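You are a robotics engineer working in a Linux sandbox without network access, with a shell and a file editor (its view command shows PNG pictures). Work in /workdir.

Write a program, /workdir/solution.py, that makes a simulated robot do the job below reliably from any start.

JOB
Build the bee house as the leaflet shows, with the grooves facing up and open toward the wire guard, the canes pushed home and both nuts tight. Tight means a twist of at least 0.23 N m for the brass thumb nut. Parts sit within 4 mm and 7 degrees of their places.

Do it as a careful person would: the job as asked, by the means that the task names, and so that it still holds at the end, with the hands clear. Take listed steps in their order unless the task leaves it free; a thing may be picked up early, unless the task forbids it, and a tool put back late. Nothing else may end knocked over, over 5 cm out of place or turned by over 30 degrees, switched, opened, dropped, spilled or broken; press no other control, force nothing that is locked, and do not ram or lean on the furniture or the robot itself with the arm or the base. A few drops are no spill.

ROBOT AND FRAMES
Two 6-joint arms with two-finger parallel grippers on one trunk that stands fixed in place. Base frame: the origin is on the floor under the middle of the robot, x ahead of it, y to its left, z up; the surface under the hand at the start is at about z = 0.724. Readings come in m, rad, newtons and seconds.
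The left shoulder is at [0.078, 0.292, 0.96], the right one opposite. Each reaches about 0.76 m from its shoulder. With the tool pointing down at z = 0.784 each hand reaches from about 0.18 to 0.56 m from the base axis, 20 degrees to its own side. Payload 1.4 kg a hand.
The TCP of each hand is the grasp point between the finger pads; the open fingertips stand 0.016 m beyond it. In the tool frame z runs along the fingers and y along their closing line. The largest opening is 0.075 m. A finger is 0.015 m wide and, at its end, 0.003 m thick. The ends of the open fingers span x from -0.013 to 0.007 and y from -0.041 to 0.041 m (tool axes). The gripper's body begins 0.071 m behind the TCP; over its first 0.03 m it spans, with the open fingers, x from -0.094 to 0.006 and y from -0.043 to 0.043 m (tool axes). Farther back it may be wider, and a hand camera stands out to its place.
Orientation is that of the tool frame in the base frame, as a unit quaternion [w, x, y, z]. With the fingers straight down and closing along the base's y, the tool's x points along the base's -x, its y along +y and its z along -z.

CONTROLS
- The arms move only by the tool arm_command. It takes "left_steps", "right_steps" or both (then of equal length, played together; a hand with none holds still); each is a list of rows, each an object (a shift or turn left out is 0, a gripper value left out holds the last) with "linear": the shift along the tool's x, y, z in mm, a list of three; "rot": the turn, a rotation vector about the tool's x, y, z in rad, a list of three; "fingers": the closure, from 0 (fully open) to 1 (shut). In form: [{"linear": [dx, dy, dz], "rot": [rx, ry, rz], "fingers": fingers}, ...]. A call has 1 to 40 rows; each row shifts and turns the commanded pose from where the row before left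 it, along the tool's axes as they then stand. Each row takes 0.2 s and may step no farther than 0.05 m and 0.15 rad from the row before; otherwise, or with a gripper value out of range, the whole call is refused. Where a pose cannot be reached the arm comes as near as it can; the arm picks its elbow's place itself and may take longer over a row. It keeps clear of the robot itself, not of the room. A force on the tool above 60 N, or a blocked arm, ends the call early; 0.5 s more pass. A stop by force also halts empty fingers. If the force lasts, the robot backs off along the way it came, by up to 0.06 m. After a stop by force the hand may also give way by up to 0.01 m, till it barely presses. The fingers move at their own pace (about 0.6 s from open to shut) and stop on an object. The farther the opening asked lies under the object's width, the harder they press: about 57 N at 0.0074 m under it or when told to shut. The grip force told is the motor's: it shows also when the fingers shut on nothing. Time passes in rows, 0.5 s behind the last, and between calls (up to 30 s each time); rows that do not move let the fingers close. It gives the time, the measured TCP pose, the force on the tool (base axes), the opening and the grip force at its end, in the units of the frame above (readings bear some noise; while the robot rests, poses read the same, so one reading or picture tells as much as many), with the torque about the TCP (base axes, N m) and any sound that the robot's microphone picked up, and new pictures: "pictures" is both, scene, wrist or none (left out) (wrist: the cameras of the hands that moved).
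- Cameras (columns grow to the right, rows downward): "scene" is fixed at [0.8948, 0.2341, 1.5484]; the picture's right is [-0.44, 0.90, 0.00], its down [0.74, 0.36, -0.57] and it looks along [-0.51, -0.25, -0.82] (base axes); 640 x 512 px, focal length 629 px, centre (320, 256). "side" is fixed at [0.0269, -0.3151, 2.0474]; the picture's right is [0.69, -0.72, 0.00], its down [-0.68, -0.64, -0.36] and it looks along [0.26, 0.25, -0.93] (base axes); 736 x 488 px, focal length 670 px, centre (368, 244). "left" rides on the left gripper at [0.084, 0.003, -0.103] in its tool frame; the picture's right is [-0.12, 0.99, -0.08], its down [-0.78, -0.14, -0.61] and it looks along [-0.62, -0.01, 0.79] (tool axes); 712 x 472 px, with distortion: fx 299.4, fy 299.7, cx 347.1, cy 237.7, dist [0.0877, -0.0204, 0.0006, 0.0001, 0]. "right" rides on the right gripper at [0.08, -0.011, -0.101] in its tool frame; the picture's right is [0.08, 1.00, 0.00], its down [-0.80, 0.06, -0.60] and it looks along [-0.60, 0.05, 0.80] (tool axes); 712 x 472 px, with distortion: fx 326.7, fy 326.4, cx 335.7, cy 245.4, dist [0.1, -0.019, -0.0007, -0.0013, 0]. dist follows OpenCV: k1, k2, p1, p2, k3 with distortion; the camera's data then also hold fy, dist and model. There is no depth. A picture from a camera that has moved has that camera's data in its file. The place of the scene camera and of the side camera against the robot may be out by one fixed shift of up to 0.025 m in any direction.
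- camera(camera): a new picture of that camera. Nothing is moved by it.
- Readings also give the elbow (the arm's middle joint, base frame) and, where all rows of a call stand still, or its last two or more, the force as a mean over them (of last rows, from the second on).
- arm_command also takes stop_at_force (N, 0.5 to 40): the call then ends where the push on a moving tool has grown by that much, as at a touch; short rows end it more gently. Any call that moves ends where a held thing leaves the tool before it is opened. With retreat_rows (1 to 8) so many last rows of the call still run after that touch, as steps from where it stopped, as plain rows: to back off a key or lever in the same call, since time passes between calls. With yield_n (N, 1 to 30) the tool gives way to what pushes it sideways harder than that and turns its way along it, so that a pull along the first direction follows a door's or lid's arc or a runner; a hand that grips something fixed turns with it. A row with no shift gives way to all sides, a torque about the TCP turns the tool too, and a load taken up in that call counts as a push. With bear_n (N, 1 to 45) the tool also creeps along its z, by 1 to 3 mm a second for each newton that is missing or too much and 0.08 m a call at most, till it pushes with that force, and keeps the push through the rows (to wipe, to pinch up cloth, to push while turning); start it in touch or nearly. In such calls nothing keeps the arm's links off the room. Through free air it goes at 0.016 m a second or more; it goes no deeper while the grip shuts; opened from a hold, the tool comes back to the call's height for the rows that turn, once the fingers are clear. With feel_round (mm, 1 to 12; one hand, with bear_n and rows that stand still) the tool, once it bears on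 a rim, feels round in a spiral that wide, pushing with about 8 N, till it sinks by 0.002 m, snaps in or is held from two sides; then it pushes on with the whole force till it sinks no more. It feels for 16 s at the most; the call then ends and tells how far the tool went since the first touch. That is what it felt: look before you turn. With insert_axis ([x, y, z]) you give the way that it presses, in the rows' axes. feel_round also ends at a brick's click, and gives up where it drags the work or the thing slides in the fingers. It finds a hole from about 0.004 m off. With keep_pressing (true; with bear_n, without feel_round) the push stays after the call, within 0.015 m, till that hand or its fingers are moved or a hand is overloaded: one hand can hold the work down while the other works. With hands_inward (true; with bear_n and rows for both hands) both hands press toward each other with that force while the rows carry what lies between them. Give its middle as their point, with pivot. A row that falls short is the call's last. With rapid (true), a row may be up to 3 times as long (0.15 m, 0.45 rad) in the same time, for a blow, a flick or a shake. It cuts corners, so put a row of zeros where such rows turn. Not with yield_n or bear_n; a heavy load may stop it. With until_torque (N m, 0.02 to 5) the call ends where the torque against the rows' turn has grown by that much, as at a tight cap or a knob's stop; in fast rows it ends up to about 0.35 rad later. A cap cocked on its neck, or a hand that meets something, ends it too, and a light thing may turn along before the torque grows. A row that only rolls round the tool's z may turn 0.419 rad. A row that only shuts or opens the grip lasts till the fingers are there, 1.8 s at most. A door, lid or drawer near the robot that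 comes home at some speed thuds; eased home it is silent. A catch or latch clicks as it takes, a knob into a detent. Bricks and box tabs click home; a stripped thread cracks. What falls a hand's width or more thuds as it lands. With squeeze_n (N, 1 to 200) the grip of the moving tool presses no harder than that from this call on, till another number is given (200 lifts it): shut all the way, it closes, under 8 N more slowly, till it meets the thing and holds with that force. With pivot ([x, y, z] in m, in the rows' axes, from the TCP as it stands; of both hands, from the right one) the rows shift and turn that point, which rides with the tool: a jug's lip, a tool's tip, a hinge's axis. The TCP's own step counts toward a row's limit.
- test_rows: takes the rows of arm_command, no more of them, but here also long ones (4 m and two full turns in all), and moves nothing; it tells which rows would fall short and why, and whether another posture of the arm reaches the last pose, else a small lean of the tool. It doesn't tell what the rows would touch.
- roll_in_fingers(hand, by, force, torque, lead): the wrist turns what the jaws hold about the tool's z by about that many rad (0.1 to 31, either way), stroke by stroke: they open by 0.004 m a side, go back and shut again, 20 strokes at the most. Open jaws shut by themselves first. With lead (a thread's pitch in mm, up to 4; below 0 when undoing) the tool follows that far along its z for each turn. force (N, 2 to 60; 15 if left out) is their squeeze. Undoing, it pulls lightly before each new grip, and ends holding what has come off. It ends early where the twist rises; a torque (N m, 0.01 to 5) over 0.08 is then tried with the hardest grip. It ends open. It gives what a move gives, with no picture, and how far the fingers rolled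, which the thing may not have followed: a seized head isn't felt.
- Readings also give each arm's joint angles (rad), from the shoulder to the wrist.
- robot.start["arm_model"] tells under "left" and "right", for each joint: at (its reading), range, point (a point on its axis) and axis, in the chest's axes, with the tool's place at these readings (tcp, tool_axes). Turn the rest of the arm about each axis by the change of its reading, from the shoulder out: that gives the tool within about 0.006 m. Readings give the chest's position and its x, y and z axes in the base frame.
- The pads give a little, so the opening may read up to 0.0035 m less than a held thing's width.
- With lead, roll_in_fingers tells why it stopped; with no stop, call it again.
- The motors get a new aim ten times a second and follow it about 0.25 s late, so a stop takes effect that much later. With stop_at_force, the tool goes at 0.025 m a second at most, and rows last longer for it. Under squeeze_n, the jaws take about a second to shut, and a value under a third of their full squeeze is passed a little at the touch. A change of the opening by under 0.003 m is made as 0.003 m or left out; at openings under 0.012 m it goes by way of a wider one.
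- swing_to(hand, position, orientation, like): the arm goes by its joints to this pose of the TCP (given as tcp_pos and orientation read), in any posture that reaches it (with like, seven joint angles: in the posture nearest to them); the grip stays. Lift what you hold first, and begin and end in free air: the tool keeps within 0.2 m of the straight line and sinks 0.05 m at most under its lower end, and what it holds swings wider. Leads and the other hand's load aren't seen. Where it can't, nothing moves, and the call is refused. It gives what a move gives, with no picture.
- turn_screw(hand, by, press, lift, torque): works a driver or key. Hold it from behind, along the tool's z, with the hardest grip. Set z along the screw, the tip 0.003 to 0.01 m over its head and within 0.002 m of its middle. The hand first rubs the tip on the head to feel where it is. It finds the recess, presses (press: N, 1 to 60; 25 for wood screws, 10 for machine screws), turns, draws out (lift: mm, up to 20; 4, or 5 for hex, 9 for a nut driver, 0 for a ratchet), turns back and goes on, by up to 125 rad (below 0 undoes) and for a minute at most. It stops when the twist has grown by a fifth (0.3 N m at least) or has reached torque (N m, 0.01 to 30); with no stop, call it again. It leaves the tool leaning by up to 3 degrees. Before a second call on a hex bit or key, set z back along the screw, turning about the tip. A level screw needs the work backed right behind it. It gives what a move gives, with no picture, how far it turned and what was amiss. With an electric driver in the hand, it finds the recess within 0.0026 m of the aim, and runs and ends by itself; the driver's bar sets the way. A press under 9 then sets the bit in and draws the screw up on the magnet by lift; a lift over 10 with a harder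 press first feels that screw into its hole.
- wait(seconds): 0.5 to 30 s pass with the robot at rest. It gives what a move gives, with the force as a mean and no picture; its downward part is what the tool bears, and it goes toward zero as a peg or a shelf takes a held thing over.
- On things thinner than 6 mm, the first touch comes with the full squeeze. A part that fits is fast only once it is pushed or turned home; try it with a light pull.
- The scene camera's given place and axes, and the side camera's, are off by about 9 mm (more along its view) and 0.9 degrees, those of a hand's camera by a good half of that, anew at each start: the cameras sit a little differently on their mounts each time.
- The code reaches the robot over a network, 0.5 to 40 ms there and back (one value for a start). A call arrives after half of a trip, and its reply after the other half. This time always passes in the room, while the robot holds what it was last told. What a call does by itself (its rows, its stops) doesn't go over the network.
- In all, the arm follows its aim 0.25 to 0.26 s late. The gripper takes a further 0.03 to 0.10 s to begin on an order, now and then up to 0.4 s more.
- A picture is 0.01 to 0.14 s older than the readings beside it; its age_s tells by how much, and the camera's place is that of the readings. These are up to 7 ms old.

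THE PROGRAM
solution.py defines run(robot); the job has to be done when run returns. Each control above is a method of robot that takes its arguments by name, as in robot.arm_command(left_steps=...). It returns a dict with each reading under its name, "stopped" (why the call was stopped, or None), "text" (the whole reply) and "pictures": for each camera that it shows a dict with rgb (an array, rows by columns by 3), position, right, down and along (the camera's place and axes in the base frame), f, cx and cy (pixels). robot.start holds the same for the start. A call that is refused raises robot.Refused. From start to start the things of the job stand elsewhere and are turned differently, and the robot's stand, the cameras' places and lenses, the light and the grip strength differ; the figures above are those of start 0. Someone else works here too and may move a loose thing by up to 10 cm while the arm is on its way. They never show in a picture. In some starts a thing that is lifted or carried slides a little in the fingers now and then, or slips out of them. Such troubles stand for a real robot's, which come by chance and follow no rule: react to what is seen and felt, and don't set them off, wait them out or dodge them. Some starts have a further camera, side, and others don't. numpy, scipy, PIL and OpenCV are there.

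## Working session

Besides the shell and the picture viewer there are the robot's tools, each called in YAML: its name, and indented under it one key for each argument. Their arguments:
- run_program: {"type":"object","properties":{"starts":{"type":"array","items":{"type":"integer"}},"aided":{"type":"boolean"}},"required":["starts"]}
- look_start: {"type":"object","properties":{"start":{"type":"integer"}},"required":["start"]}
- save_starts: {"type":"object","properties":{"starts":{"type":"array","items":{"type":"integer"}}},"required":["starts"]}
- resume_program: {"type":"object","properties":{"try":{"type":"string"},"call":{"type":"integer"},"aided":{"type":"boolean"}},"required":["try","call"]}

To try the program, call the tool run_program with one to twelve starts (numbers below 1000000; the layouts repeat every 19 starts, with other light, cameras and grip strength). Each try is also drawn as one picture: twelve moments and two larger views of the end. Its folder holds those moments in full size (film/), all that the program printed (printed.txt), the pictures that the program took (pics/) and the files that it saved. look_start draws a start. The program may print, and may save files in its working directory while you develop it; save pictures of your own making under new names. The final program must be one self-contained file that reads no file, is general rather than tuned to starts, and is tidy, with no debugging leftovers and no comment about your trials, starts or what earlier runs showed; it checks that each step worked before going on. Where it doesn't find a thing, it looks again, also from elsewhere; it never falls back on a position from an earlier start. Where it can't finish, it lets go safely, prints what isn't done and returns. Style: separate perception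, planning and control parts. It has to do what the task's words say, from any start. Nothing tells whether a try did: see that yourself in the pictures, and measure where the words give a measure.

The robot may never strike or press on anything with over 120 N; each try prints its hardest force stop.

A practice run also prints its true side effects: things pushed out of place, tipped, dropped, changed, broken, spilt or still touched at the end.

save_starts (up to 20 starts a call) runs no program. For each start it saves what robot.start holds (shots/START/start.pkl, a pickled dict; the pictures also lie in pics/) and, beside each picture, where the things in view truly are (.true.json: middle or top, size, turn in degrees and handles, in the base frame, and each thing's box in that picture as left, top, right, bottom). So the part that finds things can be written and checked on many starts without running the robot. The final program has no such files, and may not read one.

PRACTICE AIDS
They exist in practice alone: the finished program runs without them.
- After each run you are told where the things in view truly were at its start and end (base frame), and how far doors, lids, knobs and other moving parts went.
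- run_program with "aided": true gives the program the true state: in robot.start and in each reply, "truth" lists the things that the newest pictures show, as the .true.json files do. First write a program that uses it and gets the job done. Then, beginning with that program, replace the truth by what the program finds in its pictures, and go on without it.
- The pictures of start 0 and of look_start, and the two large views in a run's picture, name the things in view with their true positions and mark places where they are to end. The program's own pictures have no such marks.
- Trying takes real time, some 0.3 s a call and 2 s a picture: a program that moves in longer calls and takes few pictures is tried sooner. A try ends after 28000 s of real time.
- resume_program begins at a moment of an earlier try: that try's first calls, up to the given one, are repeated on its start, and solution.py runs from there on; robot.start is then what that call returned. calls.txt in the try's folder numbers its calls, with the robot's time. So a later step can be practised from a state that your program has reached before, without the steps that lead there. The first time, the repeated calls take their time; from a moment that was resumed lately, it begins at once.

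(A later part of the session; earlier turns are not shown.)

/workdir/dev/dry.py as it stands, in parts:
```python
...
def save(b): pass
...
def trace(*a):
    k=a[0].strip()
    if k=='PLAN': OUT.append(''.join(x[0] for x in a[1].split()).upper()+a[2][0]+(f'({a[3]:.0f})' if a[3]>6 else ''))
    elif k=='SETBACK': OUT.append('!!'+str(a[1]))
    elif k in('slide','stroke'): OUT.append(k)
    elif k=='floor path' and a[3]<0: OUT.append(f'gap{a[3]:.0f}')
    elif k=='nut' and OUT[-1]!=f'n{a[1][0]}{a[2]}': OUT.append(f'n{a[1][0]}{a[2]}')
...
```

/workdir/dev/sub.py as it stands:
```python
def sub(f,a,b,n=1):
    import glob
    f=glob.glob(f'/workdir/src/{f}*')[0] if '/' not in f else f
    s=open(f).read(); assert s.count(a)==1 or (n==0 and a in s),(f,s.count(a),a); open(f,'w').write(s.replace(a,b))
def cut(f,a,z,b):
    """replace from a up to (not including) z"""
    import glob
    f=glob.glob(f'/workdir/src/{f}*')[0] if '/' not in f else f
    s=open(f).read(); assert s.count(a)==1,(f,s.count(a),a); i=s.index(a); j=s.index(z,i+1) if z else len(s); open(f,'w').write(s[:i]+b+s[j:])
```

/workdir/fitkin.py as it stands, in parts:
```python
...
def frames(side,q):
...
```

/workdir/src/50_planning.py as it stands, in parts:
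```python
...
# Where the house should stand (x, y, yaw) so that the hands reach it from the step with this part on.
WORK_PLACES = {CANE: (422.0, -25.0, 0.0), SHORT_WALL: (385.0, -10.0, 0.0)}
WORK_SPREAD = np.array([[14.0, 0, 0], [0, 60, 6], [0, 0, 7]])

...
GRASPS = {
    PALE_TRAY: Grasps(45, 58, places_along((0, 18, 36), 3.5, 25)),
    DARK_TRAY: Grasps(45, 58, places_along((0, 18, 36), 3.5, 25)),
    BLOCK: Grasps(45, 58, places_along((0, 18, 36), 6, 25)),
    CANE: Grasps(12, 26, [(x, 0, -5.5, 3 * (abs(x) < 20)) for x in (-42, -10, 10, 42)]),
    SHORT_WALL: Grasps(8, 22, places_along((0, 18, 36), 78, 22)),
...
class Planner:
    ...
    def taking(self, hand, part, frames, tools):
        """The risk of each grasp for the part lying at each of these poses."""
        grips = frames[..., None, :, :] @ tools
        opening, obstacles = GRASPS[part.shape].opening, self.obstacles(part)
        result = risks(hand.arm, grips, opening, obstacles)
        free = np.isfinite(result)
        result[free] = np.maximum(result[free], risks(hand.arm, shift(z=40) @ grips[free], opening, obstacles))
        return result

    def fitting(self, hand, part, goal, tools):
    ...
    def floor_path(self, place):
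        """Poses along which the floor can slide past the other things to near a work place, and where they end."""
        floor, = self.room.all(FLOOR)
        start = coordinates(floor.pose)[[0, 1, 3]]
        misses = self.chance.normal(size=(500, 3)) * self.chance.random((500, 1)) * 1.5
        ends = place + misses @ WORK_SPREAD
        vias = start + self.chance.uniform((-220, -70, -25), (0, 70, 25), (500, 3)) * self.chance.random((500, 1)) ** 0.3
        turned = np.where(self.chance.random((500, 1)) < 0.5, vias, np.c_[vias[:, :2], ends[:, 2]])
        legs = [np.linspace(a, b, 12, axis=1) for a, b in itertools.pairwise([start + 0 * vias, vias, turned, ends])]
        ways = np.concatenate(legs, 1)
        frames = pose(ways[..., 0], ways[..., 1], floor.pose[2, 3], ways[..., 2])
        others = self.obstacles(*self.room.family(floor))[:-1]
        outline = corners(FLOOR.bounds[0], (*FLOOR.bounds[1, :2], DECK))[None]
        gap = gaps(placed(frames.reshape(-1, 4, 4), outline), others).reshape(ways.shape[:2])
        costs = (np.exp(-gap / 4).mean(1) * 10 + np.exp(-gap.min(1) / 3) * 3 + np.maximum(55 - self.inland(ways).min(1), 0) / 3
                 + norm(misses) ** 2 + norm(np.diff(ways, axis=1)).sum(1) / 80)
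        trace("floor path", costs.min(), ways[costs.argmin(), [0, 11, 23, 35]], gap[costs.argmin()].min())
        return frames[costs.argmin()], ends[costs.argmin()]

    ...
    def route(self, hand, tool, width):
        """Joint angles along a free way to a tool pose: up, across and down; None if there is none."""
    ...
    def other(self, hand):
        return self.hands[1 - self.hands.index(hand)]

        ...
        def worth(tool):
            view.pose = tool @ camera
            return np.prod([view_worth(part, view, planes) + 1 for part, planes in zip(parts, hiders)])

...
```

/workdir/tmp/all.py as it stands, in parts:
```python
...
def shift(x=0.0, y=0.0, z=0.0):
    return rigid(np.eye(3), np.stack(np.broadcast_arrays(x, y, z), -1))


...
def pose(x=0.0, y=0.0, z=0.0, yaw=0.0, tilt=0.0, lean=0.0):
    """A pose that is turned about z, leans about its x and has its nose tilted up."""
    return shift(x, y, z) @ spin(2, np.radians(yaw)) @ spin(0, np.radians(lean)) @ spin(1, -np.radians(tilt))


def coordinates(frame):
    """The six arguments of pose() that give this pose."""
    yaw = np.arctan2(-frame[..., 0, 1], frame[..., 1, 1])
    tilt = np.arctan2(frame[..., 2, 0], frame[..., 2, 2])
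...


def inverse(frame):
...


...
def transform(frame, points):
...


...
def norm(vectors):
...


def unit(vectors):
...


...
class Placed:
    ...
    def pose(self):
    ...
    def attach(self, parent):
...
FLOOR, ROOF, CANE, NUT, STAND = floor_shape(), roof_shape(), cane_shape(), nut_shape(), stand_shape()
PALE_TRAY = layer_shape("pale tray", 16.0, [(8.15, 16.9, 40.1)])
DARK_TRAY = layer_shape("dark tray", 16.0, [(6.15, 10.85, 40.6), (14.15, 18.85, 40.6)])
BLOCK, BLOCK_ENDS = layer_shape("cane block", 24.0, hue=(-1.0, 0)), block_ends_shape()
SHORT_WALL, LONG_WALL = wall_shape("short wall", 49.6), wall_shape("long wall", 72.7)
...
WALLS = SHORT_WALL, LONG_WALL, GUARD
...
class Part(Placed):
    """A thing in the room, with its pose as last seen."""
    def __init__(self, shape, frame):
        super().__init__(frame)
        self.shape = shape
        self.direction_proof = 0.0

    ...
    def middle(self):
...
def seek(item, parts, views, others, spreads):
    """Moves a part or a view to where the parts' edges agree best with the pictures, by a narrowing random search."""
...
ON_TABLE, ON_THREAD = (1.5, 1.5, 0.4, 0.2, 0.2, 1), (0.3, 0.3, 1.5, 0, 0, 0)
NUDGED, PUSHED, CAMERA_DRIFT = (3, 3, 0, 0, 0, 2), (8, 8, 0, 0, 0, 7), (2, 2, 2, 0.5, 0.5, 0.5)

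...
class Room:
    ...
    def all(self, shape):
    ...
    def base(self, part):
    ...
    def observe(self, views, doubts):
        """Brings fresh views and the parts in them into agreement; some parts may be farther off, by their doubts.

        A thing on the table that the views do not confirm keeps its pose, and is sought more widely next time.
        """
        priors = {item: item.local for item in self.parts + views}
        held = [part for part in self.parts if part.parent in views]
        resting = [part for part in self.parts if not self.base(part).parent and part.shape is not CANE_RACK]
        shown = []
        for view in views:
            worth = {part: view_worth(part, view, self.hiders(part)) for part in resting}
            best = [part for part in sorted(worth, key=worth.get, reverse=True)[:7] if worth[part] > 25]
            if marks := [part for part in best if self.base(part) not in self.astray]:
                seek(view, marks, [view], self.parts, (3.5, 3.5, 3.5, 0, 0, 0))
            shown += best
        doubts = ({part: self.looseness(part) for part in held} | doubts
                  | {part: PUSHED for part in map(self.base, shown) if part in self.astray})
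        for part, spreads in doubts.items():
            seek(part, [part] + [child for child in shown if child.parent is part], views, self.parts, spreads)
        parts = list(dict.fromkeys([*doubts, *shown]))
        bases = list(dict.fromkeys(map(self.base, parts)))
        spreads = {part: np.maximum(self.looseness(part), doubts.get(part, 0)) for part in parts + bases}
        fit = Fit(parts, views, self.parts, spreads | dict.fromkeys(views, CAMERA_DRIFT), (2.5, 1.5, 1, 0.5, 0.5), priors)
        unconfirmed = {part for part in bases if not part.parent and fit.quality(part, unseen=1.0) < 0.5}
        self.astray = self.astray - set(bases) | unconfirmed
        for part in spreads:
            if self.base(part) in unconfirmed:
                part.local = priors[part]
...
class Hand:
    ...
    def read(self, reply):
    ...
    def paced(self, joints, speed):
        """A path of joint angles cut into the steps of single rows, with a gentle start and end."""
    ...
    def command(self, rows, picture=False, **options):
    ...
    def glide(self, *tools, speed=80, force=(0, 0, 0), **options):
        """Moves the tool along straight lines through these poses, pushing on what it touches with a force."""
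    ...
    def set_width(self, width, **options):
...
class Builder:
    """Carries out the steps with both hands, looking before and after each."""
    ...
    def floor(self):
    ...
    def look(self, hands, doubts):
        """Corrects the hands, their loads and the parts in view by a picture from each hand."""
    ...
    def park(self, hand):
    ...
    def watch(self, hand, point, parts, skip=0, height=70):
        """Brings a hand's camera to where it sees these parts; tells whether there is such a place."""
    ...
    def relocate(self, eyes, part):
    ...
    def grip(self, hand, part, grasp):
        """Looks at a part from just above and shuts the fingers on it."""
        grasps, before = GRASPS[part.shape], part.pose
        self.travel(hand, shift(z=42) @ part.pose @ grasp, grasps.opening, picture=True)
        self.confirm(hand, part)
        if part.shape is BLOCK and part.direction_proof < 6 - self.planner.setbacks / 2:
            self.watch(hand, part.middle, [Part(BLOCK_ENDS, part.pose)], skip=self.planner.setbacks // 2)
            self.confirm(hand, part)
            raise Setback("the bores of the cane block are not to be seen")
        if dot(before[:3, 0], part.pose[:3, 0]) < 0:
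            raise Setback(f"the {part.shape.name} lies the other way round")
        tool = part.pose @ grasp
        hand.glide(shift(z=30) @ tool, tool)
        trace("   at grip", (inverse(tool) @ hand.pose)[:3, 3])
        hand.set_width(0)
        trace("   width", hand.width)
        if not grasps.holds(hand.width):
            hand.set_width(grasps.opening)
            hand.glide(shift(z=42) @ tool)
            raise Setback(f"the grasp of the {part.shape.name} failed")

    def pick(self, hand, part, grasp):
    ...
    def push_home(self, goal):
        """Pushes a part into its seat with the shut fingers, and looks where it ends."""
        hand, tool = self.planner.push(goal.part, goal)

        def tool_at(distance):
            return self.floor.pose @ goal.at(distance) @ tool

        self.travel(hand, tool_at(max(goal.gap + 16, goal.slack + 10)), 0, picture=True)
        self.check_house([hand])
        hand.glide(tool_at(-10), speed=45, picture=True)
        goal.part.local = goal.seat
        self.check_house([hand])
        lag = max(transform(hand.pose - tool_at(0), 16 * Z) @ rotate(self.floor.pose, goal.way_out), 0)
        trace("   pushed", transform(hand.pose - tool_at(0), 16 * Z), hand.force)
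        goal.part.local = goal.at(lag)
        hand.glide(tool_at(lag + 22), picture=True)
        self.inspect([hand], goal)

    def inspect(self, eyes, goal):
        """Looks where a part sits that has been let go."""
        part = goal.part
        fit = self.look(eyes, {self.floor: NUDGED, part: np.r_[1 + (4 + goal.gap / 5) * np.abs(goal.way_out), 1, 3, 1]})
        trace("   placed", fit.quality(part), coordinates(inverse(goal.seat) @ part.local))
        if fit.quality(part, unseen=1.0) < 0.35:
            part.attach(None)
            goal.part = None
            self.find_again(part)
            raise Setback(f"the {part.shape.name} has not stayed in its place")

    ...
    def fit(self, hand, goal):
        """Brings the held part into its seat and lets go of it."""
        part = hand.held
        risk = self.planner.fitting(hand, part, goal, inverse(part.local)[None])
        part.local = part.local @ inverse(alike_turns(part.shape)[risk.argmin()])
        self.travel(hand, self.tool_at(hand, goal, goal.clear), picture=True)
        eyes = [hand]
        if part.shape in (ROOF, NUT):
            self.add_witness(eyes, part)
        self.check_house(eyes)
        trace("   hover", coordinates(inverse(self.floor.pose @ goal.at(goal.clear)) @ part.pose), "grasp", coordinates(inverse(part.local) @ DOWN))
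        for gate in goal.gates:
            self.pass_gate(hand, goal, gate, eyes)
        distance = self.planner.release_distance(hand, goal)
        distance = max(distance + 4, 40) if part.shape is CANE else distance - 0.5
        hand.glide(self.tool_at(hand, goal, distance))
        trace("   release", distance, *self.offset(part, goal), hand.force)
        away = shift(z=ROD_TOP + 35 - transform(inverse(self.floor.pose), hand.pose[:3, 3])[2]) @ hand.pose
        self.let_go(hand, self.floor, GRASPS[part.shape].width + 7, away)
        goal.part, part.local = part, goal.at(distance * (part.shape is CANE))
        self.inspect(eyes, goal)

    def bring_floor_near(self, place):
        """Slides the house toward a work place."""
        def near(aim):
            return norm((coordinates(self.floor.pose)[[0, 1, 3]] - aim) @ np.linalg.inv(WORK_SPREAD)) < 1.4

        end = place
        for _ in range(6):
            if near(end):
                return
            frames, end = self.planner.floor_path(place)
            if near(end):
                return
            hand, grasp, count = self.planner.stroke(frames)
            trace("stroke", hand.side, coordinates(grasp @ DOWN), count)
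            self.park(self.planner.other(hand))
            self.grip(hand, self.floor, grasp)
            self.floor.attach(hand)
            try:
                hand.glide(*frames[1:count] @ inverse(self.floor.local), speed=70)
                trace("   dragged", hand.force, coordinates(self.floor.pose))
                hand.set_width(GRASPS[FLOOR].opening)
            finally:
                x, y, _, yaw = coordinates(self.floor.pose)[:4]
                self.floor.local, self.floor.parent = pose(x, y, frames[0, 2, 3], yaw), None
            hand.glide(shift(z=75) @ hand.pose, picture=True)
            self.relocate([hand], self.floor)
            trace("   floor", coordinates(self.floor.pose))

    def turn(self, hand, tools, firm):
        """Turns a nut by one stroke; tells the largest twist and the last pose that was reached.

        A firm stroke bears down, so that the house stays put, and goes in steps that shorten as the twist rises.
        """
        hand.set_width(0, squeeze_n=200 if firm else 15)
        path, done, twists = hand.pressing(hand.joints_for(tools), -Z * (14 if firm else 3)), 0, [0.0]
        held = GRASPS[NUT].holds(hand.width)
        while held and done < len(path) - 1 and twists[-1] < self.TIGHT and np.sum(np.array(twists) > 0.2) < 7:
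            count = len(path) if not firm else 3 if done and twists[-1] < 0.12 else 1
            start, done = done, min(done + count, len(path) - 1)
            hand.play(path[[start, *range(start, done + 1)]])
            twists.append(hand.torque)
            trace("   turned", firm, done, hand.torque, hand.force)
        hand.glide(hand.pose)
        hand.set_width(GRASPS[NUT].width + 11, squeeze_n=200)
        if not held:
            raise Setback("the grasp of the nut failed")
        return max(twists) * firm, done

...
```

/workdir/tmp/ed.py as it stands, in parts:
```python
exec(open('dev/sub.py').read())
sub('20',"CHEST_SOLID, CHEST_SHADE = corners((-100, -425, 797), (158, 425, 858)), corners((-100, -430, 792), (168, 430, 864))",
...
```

```bash
cd /workdir && cat > tmp/e.py <<'E'
exec(open('dev/sub.py').read())
# drag
cut('70','''            self.grip(hand, self.floor, grasp)
''','''    def turn(''','''            self.drag(hand, grasp, frames[1:count])

    def drag(self, hand, grasp, frames):
        """Slides the house along some poses, pushing on where its friction holds the soft arm back."""
        self.grip(hand, self.floor, grasp)
        self.floor.attach(hand)
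        tools, force = frames @ inverse(self.floor.local), np.zeros(3)
        try:
            hand.glide(*tools, speed=70)
            while norm(miss := transform(tools[-1] - hand.pose, 9 * Z) * [1, 1, 0]) > 6 and norm(force) < 9:
                trace("   dragged", hand.force, force, miss)
                force += unit(miss) * min(0.17 * norm(miss), 5)
                hand.glide(tools[-1], speed=50, force=force)
            trace("   dragged", hand.force, force, miss)
            hand.glide(hand.pose)
        finally:
            x, y, _, yaw = coordinates(self.floor.pose @ shift(z=70))[:4]
            self.floor.local, self.floor.parent = pose(x, y, frames[0, 2, 3], yaw), None
            hand.set_width(GRASPS[FLOOR].opening)
        hand.glide(shift(z=75) @ hand.pose, picture=True)
        self.relocate([hand], self.floor)
        trace("   floor", coordinates(self.floor.pose))

''')
sub('50','{CANE: (422.0, -25.0, 0.0), SHORT_WALL: (385.0, -10.0, 0.0)}','{CANE: (418.0, -25.0, 0.0), SHORT_WALL: (378.0, -10.0, 0.0)}')
sub('50','[[14.0, 0, 0]','[[10.0, 0, 0]')
sub('50','''        turned = np.where(''','''        vias[:100] = start
        turned = np.where(''')
# inspect
sub('70','''    def inspect(self, eyes, goal):
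        """Looks where a part sits that has been let go."""''','''    def inspect(self, eyes, goal, doubt):
        """Looks where a part sits that has been let go; along its way it may be off by the doubt."""''')
sub('70','np.r_[1 + (4 + goal.gap / 5) * np.abs(goal.way_out), 1, 3, 1]','np.r_[np.where(goal.way_out, doubt, 1), 1, min(doubt, 3), 1]')
sub('70','self.inspect([hand], goal)','self.inspect([hand], goal, 0.2 if goal.shape in WALLS else 5)')
sub('70','self.inspect(eyes, goal)\n','self.inspect(eyes, goal, 5 + goal.gap / 5)\n')
# failed grasps
sub('20','self.direction_proof = 0.0','self.direction_proof, self.failed_grasps = 0.0, []')
sub('70','''            hand.set_width(grasps.opening)
''','''            part.failed_grasps.append(grasp)
            hand.set_width(grasps.opening)
''')
sub('50','''grips[free], opening, obstacles))
        return result
''','''grips[free], opening, obstacles))
        return result + 5 * sum(norm((tools - failed)[:, :3, 3]) < 15 for failed in part.failed_grasps)
''')
# witness
sub('40','''        shown = []
''','''        shown, blind = [], []
''')
sub('40','''            if marks := [part for part in best if self.base(part) not in self.astray]:
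                seek(view, marks, [view], self.parts, (3.5, 3.5, 3.5, 0, 0, 0))
''','''            marks = [part for part in best if self.base(part) not in self.astray]
            trace("    worth", sum(map(worth.get, marks)))
            if sum(map(worth.get, marks)) > 150:
                seek(view, marks, [view], self.parts, CAMERA_SHIFT)
            else:
                blind.append(view)
''')
sub('40','''            seek(part, [part] + [child for child in shown if child.parent is part], views, self.parts, spreads)
''','''            family = [part] + [child for child in shown if child.parent is part]
            seek(part, family, [part.parent] if part.parent in blind else views, self.parts, spreads)
            if part.parent in blind:
                seek(part.parent, family, [view for view in views if view not in blind], self.parts, CAMERA_SHIFT)
''')
sub('40','''NUDGED, PUSHED, CAMERA_DRIFT = (3, 3, 0, 0, 0, 2), (8, 8, 0, 0, 0, 7), (2, 2, 2, 0.5, 0.5, 0.5)''','''NUDGED, PUSHED = (3, 3, 0, 0, 0, 2), (8, 8, 0, 0, 0, 7)
CAMERA_SHIFT, CAMERA_DRIFT = (3, 3, 3, 0, 0, 0), (2, 2, 2, 0.5, 0.5, 0.5)''')
E
python3 tmp/e.py; cat mk; cat dev/full.py; cat > dev/e10.py <<'E'
def main(robot):
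    b=Builder(robot);rng=np.random.default_rng(int(abs(b.floor.pose[0,3])*100));R=b.room;P=b.planner;out=[]
    goals={g.shape:g for gs in b.steps for g in gs}
    for shape in [NUT,PALE_TRAY,DARK_TRAY,CANE,BLOCK,NUT,PALE_TRAY,DARK_TRAY,CANE,BLOCK,DARK_TRAY,PALE_TRAY,SHORT_WALL,LONG_WALL,ROOF]:
        try:
            G=GRASPS[shape];opts=[(P.taking(h,p,p.pose,G.tools)+G.costs,h,p) for h in b.hands for p in R.all(shape)]
            if not opts: continue
            c,hand,part=min(opts,key=lambda o:o[0].min())
            if c.min()>12: continue
            b.pick(hand,part,G.tools[c.argmin()])
            b.park(P.other(hand))
            tool=shift(*(np.r_[280,rng.uniform(-250,250),hand.pose[2,3]+70]-hand.pose[:3,3]))@hand.pose
            way=P.route(hand,tool,hand.width)
            rows=hand.rows(hand.paced(way,220)) if way is not None else [{},{}]
            k=int(rng.integers(0,min(5,len(rows))));rows[k]['fingers']=0;rows=rows[:k+3]
            try: hand.command(rows)
            except Setback: pass
            hand.aim=hand.reading;hand.held=None;part.attach(None);R.parts.remove(part);near=part.middle[:2]
            trace('DROP',shape.name,k,part.middle)
            ghosts=[Part(shape,pose(*near+o,R.table)) for o in itertools.product((-70,0,70),repeat=2)];V=[]
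            for number in range(3):
                for h in sorted(b.hands,key=lambda h:norm(h.arm.base[:2]-near)):
                    if b.watch(h,ghosts[4].middle,ghosts,skip=6*number,height=160):
                        b.look([h],{});V.append((len(_LOG)-1,h.view));break
            b.dropped=(shape,near,V);save(b)
        except Setback as e: trace('SETBACK',e)
E
./mk e10
```

```text
#!/bin/bash
cd /workdir; if [ -z "$1" ]; then cat src/*.py | grep -v -E '^\s*(trace|trace_look|save)\(' > solution.py; else (cat src/*.py | sed 's/^def run(robot)/def main(robot)/'; cat dev/rec.py dev/$1.py) > solution.py; fi; python3 -m py_compile solution.py && wc -l solution.py

2271 solution.py
```

run_program:
  starts: [1,4,12,18]
  aided: true

```text
start 1: the program ran to its end; ended at 475 s after 128 calls; force stops 0; side effects: none; picture: runs/047_start1/film.png
truly, at the start (base frame, m): bee house floor middle [0.513, -0.057, 0.777], turned -103.0 degrees; pale nest tray middle [0.431, 0.32, 0.722], turned -122.0 degrees; pale nest tray middle [0.394, 0.234, 0.722], turned 86.0 degrees; pale nest tray middle [0.297, -0.239, 0.722], turned 82.0 degrees; dark nest tray middle [0.291, -0.161, 0.722], turned 73.0 degrees; dark nest tray middle [0.265, -0.349, 0.722], turned 132.0 degrees; dark nest tray middle [0.367, 0.158, 0.722], turned 89.0 degrees; cane block middle [0.329, 0.079, 0.726], turned -79.0 degrees; cane block middle [0.337, -0.04, 0.726], turned -131.0 degrees; bamboo cane middle [0.634, 0.36, 0.726], turned -104.0 degrees; bamboo cane middle [0.629, 0.33, 0.726], turned -104.0 degrees; bamboo cane middle [0.618, 0.298, 0.726], turned -104.0 degrees; bamboo cane middle [0.611, 0.267, 0.726], turned -104.0 degrees; short wall middle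 [0.498, -0.172, 0.765], turned -14.0 degrees; long wall middle [0.491, -0.199, 0.765], turned -14.0 degrees; short wall middle [0.484, -0.226, 0.765], turned -14.0 degrees
truly, at the end (base frame, m): bee house floor middle [0.513, -0.057, 0.777], turned -103.0 degrees; pale nest tray middle [0.399, 0.368, 0.722], turned -123.0 degrees; pale nest tray middle [0.394, 0.234, 0.722], turned 86.0 degrees; pale nest tray middle [0.297, -0.239, 0.722], turned 82.0 degrees; dark nest tray middle [0.298, -0.154, 0.722], turned 70.0 degrees; dark nest tray middle [0.28, -0.267, 0.736], turned 126.0 degrees; dark nest tray middle [0.423, 0.108, 0.722], turned 101.0 degrees; cane block middle [0.327, 0.076, 0.726], turned -78.0 degrees; cane block middle [0.337, -0.04, 0.726], turned -131.0 degrees; bamboo cane middle [0.634, 0.36, 0.726], turned -104.0 degrees; bamboo cane middle [0.629, 0.33, 0.726], turned -102.0 degrees; bamboo cane middle [0.632, 0.307, 0.728], turned -90.0 degrees; bamboo cane middle [0.616, 0.283, 0.726], turned 77.0 degrees; short wall middle [0.498, -0.172, 0.765], turned -14.0 degrees; long wall middle [0.49, -0.199, 0.765], turned -14.0 degrees; short wall middle [0.484, -0.226, 0.765], turned -14.0 degrees
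real 479 in calls 369 calls 129

start 4: the program ran to its end; ended at 377 s after 117 calls; force stops 0; side effects: none; picture: runs/047_start4/film.png
truly, at the start (base frame, m): bee house floor middle [0.515, -0.153, 0.785], turned 69.0 degrees; pale nest tray middle [0.278, -0.396, 0.73], turned 12.0 degrees; pale nest tray middle [0.332, -0.164, 0.73], turned 64.0 degrees; pale nest tray middle [0.407, 0.264, 0.73], turned 124.0 degrees; dark nest tray middle [0.343, -0.08, 0.73], turned 90.0 degrees; dark nest tray middle [0.225, -0.514, 0.73], turned 1.0 degrees; dark nest tray middle [0.311, -0.271, 0.73], turned -76.0 degrees; cane block middle [0.384, 0.022, 0.734], turned 79.0 degrees; cane block middle [0.384, 0.117, 0.734], turned 78.0 degrees; bamboo cane middle [0.614, 0.233, 0.734], turned -103.0 degrees; bamboo cane middle [0.588, 0.208, 0.734], turned -103.0 degrees; bamboo cane middle [0.599, 0.171, 0.734], turned -103.0 degrees; bamboo cane middle [0.597, 0.139, 0.734], turned -104.0 degrees; short wall middle [0.484, -0.3, 0.773], turned -13.0 degrees; long wall middle [0.465, -0.382, 0.773], turned -13.0 degrees; short wall middle [0.471, -0.355, 0.773], turned -13.0 degrees
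truly, at the end (base frame, m): bee house floor middle [0.515, -0.153, 0.785], turned 69.0 degrees; pale nest tray middle [0.33, -0.379, 0.73], turned 14.0 degrees; pale nest tray middle [0.327, -0.164, 0.73], turned 64.0 degrees; pale nest tray middle [0.407, 0.246, 0.73], turned 122.0 degrees; dark nest tray middle [0.324, -0.108, 0.73], turned 67.0 degrees; dark nest tray middle [0.239, -0.443, 0.73], turned 1.0 degrees; dark nest tray middle [0.314, -0.271, 0.73], turned -74.0 degrees; cane block middle [0.356, 0.013, 0.734], turned 76.0 degrees; cane block middle [0.383, 0.126, 0.734], turned 75.0 degrees; bamboo cane middle [0.614, 0.233, 0.734], turned -103.0 degrees; bamboo cane middle [0.527, 0.16, 0.732], turned -92.0 degrees; bamboo cane middle [0.599, 0.172, 0.734], turned 76.0 degrees; bamboo cane middle [0.598, 0.139, 0.734], turned -102.0 degrees; short wall middle [0.484, -0.3, 0.773], turned -13.0 degrees; long wall middle [0.466, -0.378, 0.774], turned -13.0 degrees; short wall middle [0.471, -0.355, 0.773], turned -13.0 degrees
real 395 in calls 306 calls 118

start 12: the program ran to its end; ended at 457 s after 139 calls; force stops 0; side effects: none; picture: runs/047_start12/film.png
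truly, at the start (base frame, m): bee house floor middle [0.547, -0.027, 0.791], turned -85.0 degrees; pale nest tray middle [0.421, 0.37, 0.736], turned -102.0 degrees; pale nest tray middle [0.345, -0.316, 0.736], turned -77.0 degrees; pale nest tray middle [0.357, 0.061, 0.736], turned -114.0 degrees; dark nest tray middle [0.338, -0.145, 0.736], turned -93.0 degrees; dark nest tray middle [0.353, -0.044, 0.736], turned -6.0 degrees; dark nest tray middle [0.341, -0.214, 0.736], turned -97.0 degrees; cane block middle [0.352, 0.141, 0.74], turned 87.0 degrees; cane block middle [0.37, 0.225, 0.74], turned 86.0 degrees; bamboo cane middle [0.577, 0.41, 0.739], turned -93.0 degrees; bamboo cane middle [0.582, 0.378, 0.739], turned -94.0 degrees; bamboo cane middle [0.58, 0.346, 0.739], turned -93.0 degrees; bamboo cane middle [0.55, 0.317, 0.739], turned -94.0 degrees; short wall middle [0.541, -0.138, 0.779], turned -3.0 degrees; long wall middle [0.54, -0.166, 0.779], turned -3.0 degrees; short wall middle [0.538, -0.194, 0.779], turned -3.0 degrees
truly, at the end (base frame, m): bee house floor middle [0.547, -0.027, 0.791], turned -85.0 degrees; pale nest tray middle [0.435, 0.328, 0.736], turned -98.0 degrees; pale nest tray middle [0.347, -0.316, 0.736], turned -82.0 degrees; pale nest tray middle [0.357, 0.058, 0.736], turned -117.0 degrees; dark nest tray middle [0.339, -0.139, 0.736], turned -95.0 degrees; dark nest tray middle [0.301, -0.002, 0.76], turned -6.0 degrees; dark nest tray middle [0.351, -0.197, 0.736], turned -91.0 degrees; cane block middle [0.335, 0.006, 0.74], turned 72.0 degrees; cane block middle [0.368, 0.209, 0.74], turned 78.0 degrees; bamboo cane middle [0.575, 0.395, 0.739], turned 87.0 degrees; bamboo cane middle [0.582, 0.378, 0.739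], turned -93.0 degrees; bamboo cane middle [0.58, 0.346, 0.739], turned -94.0 degrees; bamboo cane middle [0.524, 0.329, 0.739], turned -117.0 degrees; short wall middle [0.542, -0.134, 0.779], turned -3.0 degrees; long wall middle [0.586, -0.165, 0.786], turned -3.0 degrees; short wall middle [0.538, -0.195, 0.779], turned -3.0 degrees
real 469 in calls 371 calls 140

start 18: the program ran to its end; ended at 409 s after 123 calls; force stops 0; side effects: bee cane on the floor; picture: runs/047_start18/film.png
truly, at the start (base frame, m): bee house floor middle [0.534, -0.028, 0.78], turned -78.0 degrees; pale nest tray middle [0.316, -0.095, 0.725], turned -98.0 degrees; pale nest tray middle [0.364, -0.227, 0.725], turned 1.0 degrees; pale nest tray middle [0.343, 0.372, 0.725], turned -12.0 degrees; dark nest tray middle [0.307, 0.247, 0.725], turned -88.0 degrees; dark nest tray middle [0.327, -0.335, 0.725], turned -70.0 degrees; dark nest tray middle [0.292, 0.071, 0.725], turned -86.0 degrees; cane block middle [0.362, 0.0, 0.729], turned -94.0 degrees; cane block middle [0.342, -0.45, 0.729], turned -19.0 degrees; bamboo cane middle [0.485, 0.4, 0.729], turned -86.0 degrees; bamboo cane middle [0.487, 0.369, 0.729], turned -86.0 degrees; bamboo cane middle [0.489, 0.336, 0.729], turned -86.0 degrees; bamboo cane middle [0.501, 0.285, 0.729], turned -86.0 degrees; short wall middle [0.516, -0.149, 0.768], turned 4.0 degrees; long wall middle [0.518, -0.177, 0.768], turned 4.0 degrees; short wall middle [0.52, -0.205, 0.768], turned 4.0 degrees
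truly, at the end (base frame, m): bee house floor middle [0.534, -0.028, 0.78], turned -78.0 degrees; pale nest tray middle [0.316, -0.094, 0.725], turned -98.0 degrees; pale nest tray middle [0.371, -0.208, 0.725], turned 3.0 degrees; pale nest tray middle [0.338, 0.372, 0.725], turned -11.0 degrees; dark nest tray middle [0.317, 0.229, 0.725], turned -88.0 degrees; dark nest tray middle [0.29, -0.277, 0.725], turned -31.0 degrees; dark nest tray middle [0.3, 0.049, 0.725], turned -91.0 degrees; cane block middle [0.362, -0.001, 0.729], turned -93.0 degrees; cane block middle [0.337, -0.451, 0.729], turned -26.0 degrees; bamboo cane middle [0.823, 0.774, 0.003], turned -15.0 degrees; bamboo cane middle [0.487, 0.369, 0.729], turned -86.0 degrees; bamboo cane middle [0.513, 0.168, 0.745], turned 148.0 degrees; bamboo cane middle [0.505, 0.257, 0.723], turned -83.0 degrees; short wall middle [0.516, -0.145, 0.768], turned 4.0 degrees; long wall middle [0.514, -0.164, 0.779], turned 5.0 degrees; short wall middle [0.52, -0.205, 0.768], turned 4.0 degrees
real 427 in calls 331 calls 124
```

```bash
cd /workdir && ls && wc -l src/* && ls runs | tail -20 && cat mk
```

```text
__pycache__
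anchor.py
dev
dry
fitkin.py
mk
ov
pics
py
runs
sfm.py
shots
sm
solution.py
src
start0
tmp
tools.py
tr
   219 src/10_geometry.py
   300 src/20_shapes.py
   294 src/30_perception.py
   138 src/35_calibration.py
   215 src/40_room.py
   453 src/50_planning.py
   109 src/60_hand.py
   461 src/70_job.py
  2189 total
040_start1
041_start1
042_start1
043_start0
043_start2
043_start3
043_start5
044_start11
044_start2
044_start4
044_start5
045_start13
046_start10
046_start13
046_start4
046_start6
047_start1
047_start12
047_start18
047_start4
#!/bin/bash
cd /workdir; if [ -z "$1" ]; then cat src/*.py | grep -v -E '^\s*(trace|trace_look|save)\(' > solution.py; else (cat src/*.py | sed 's/^def run(robot)/def main(robot)/'; cat dev/rec.py dev/$1.py) > solution.py; fi; python3 -m py_compile solution.py && wc -l solution.py
```

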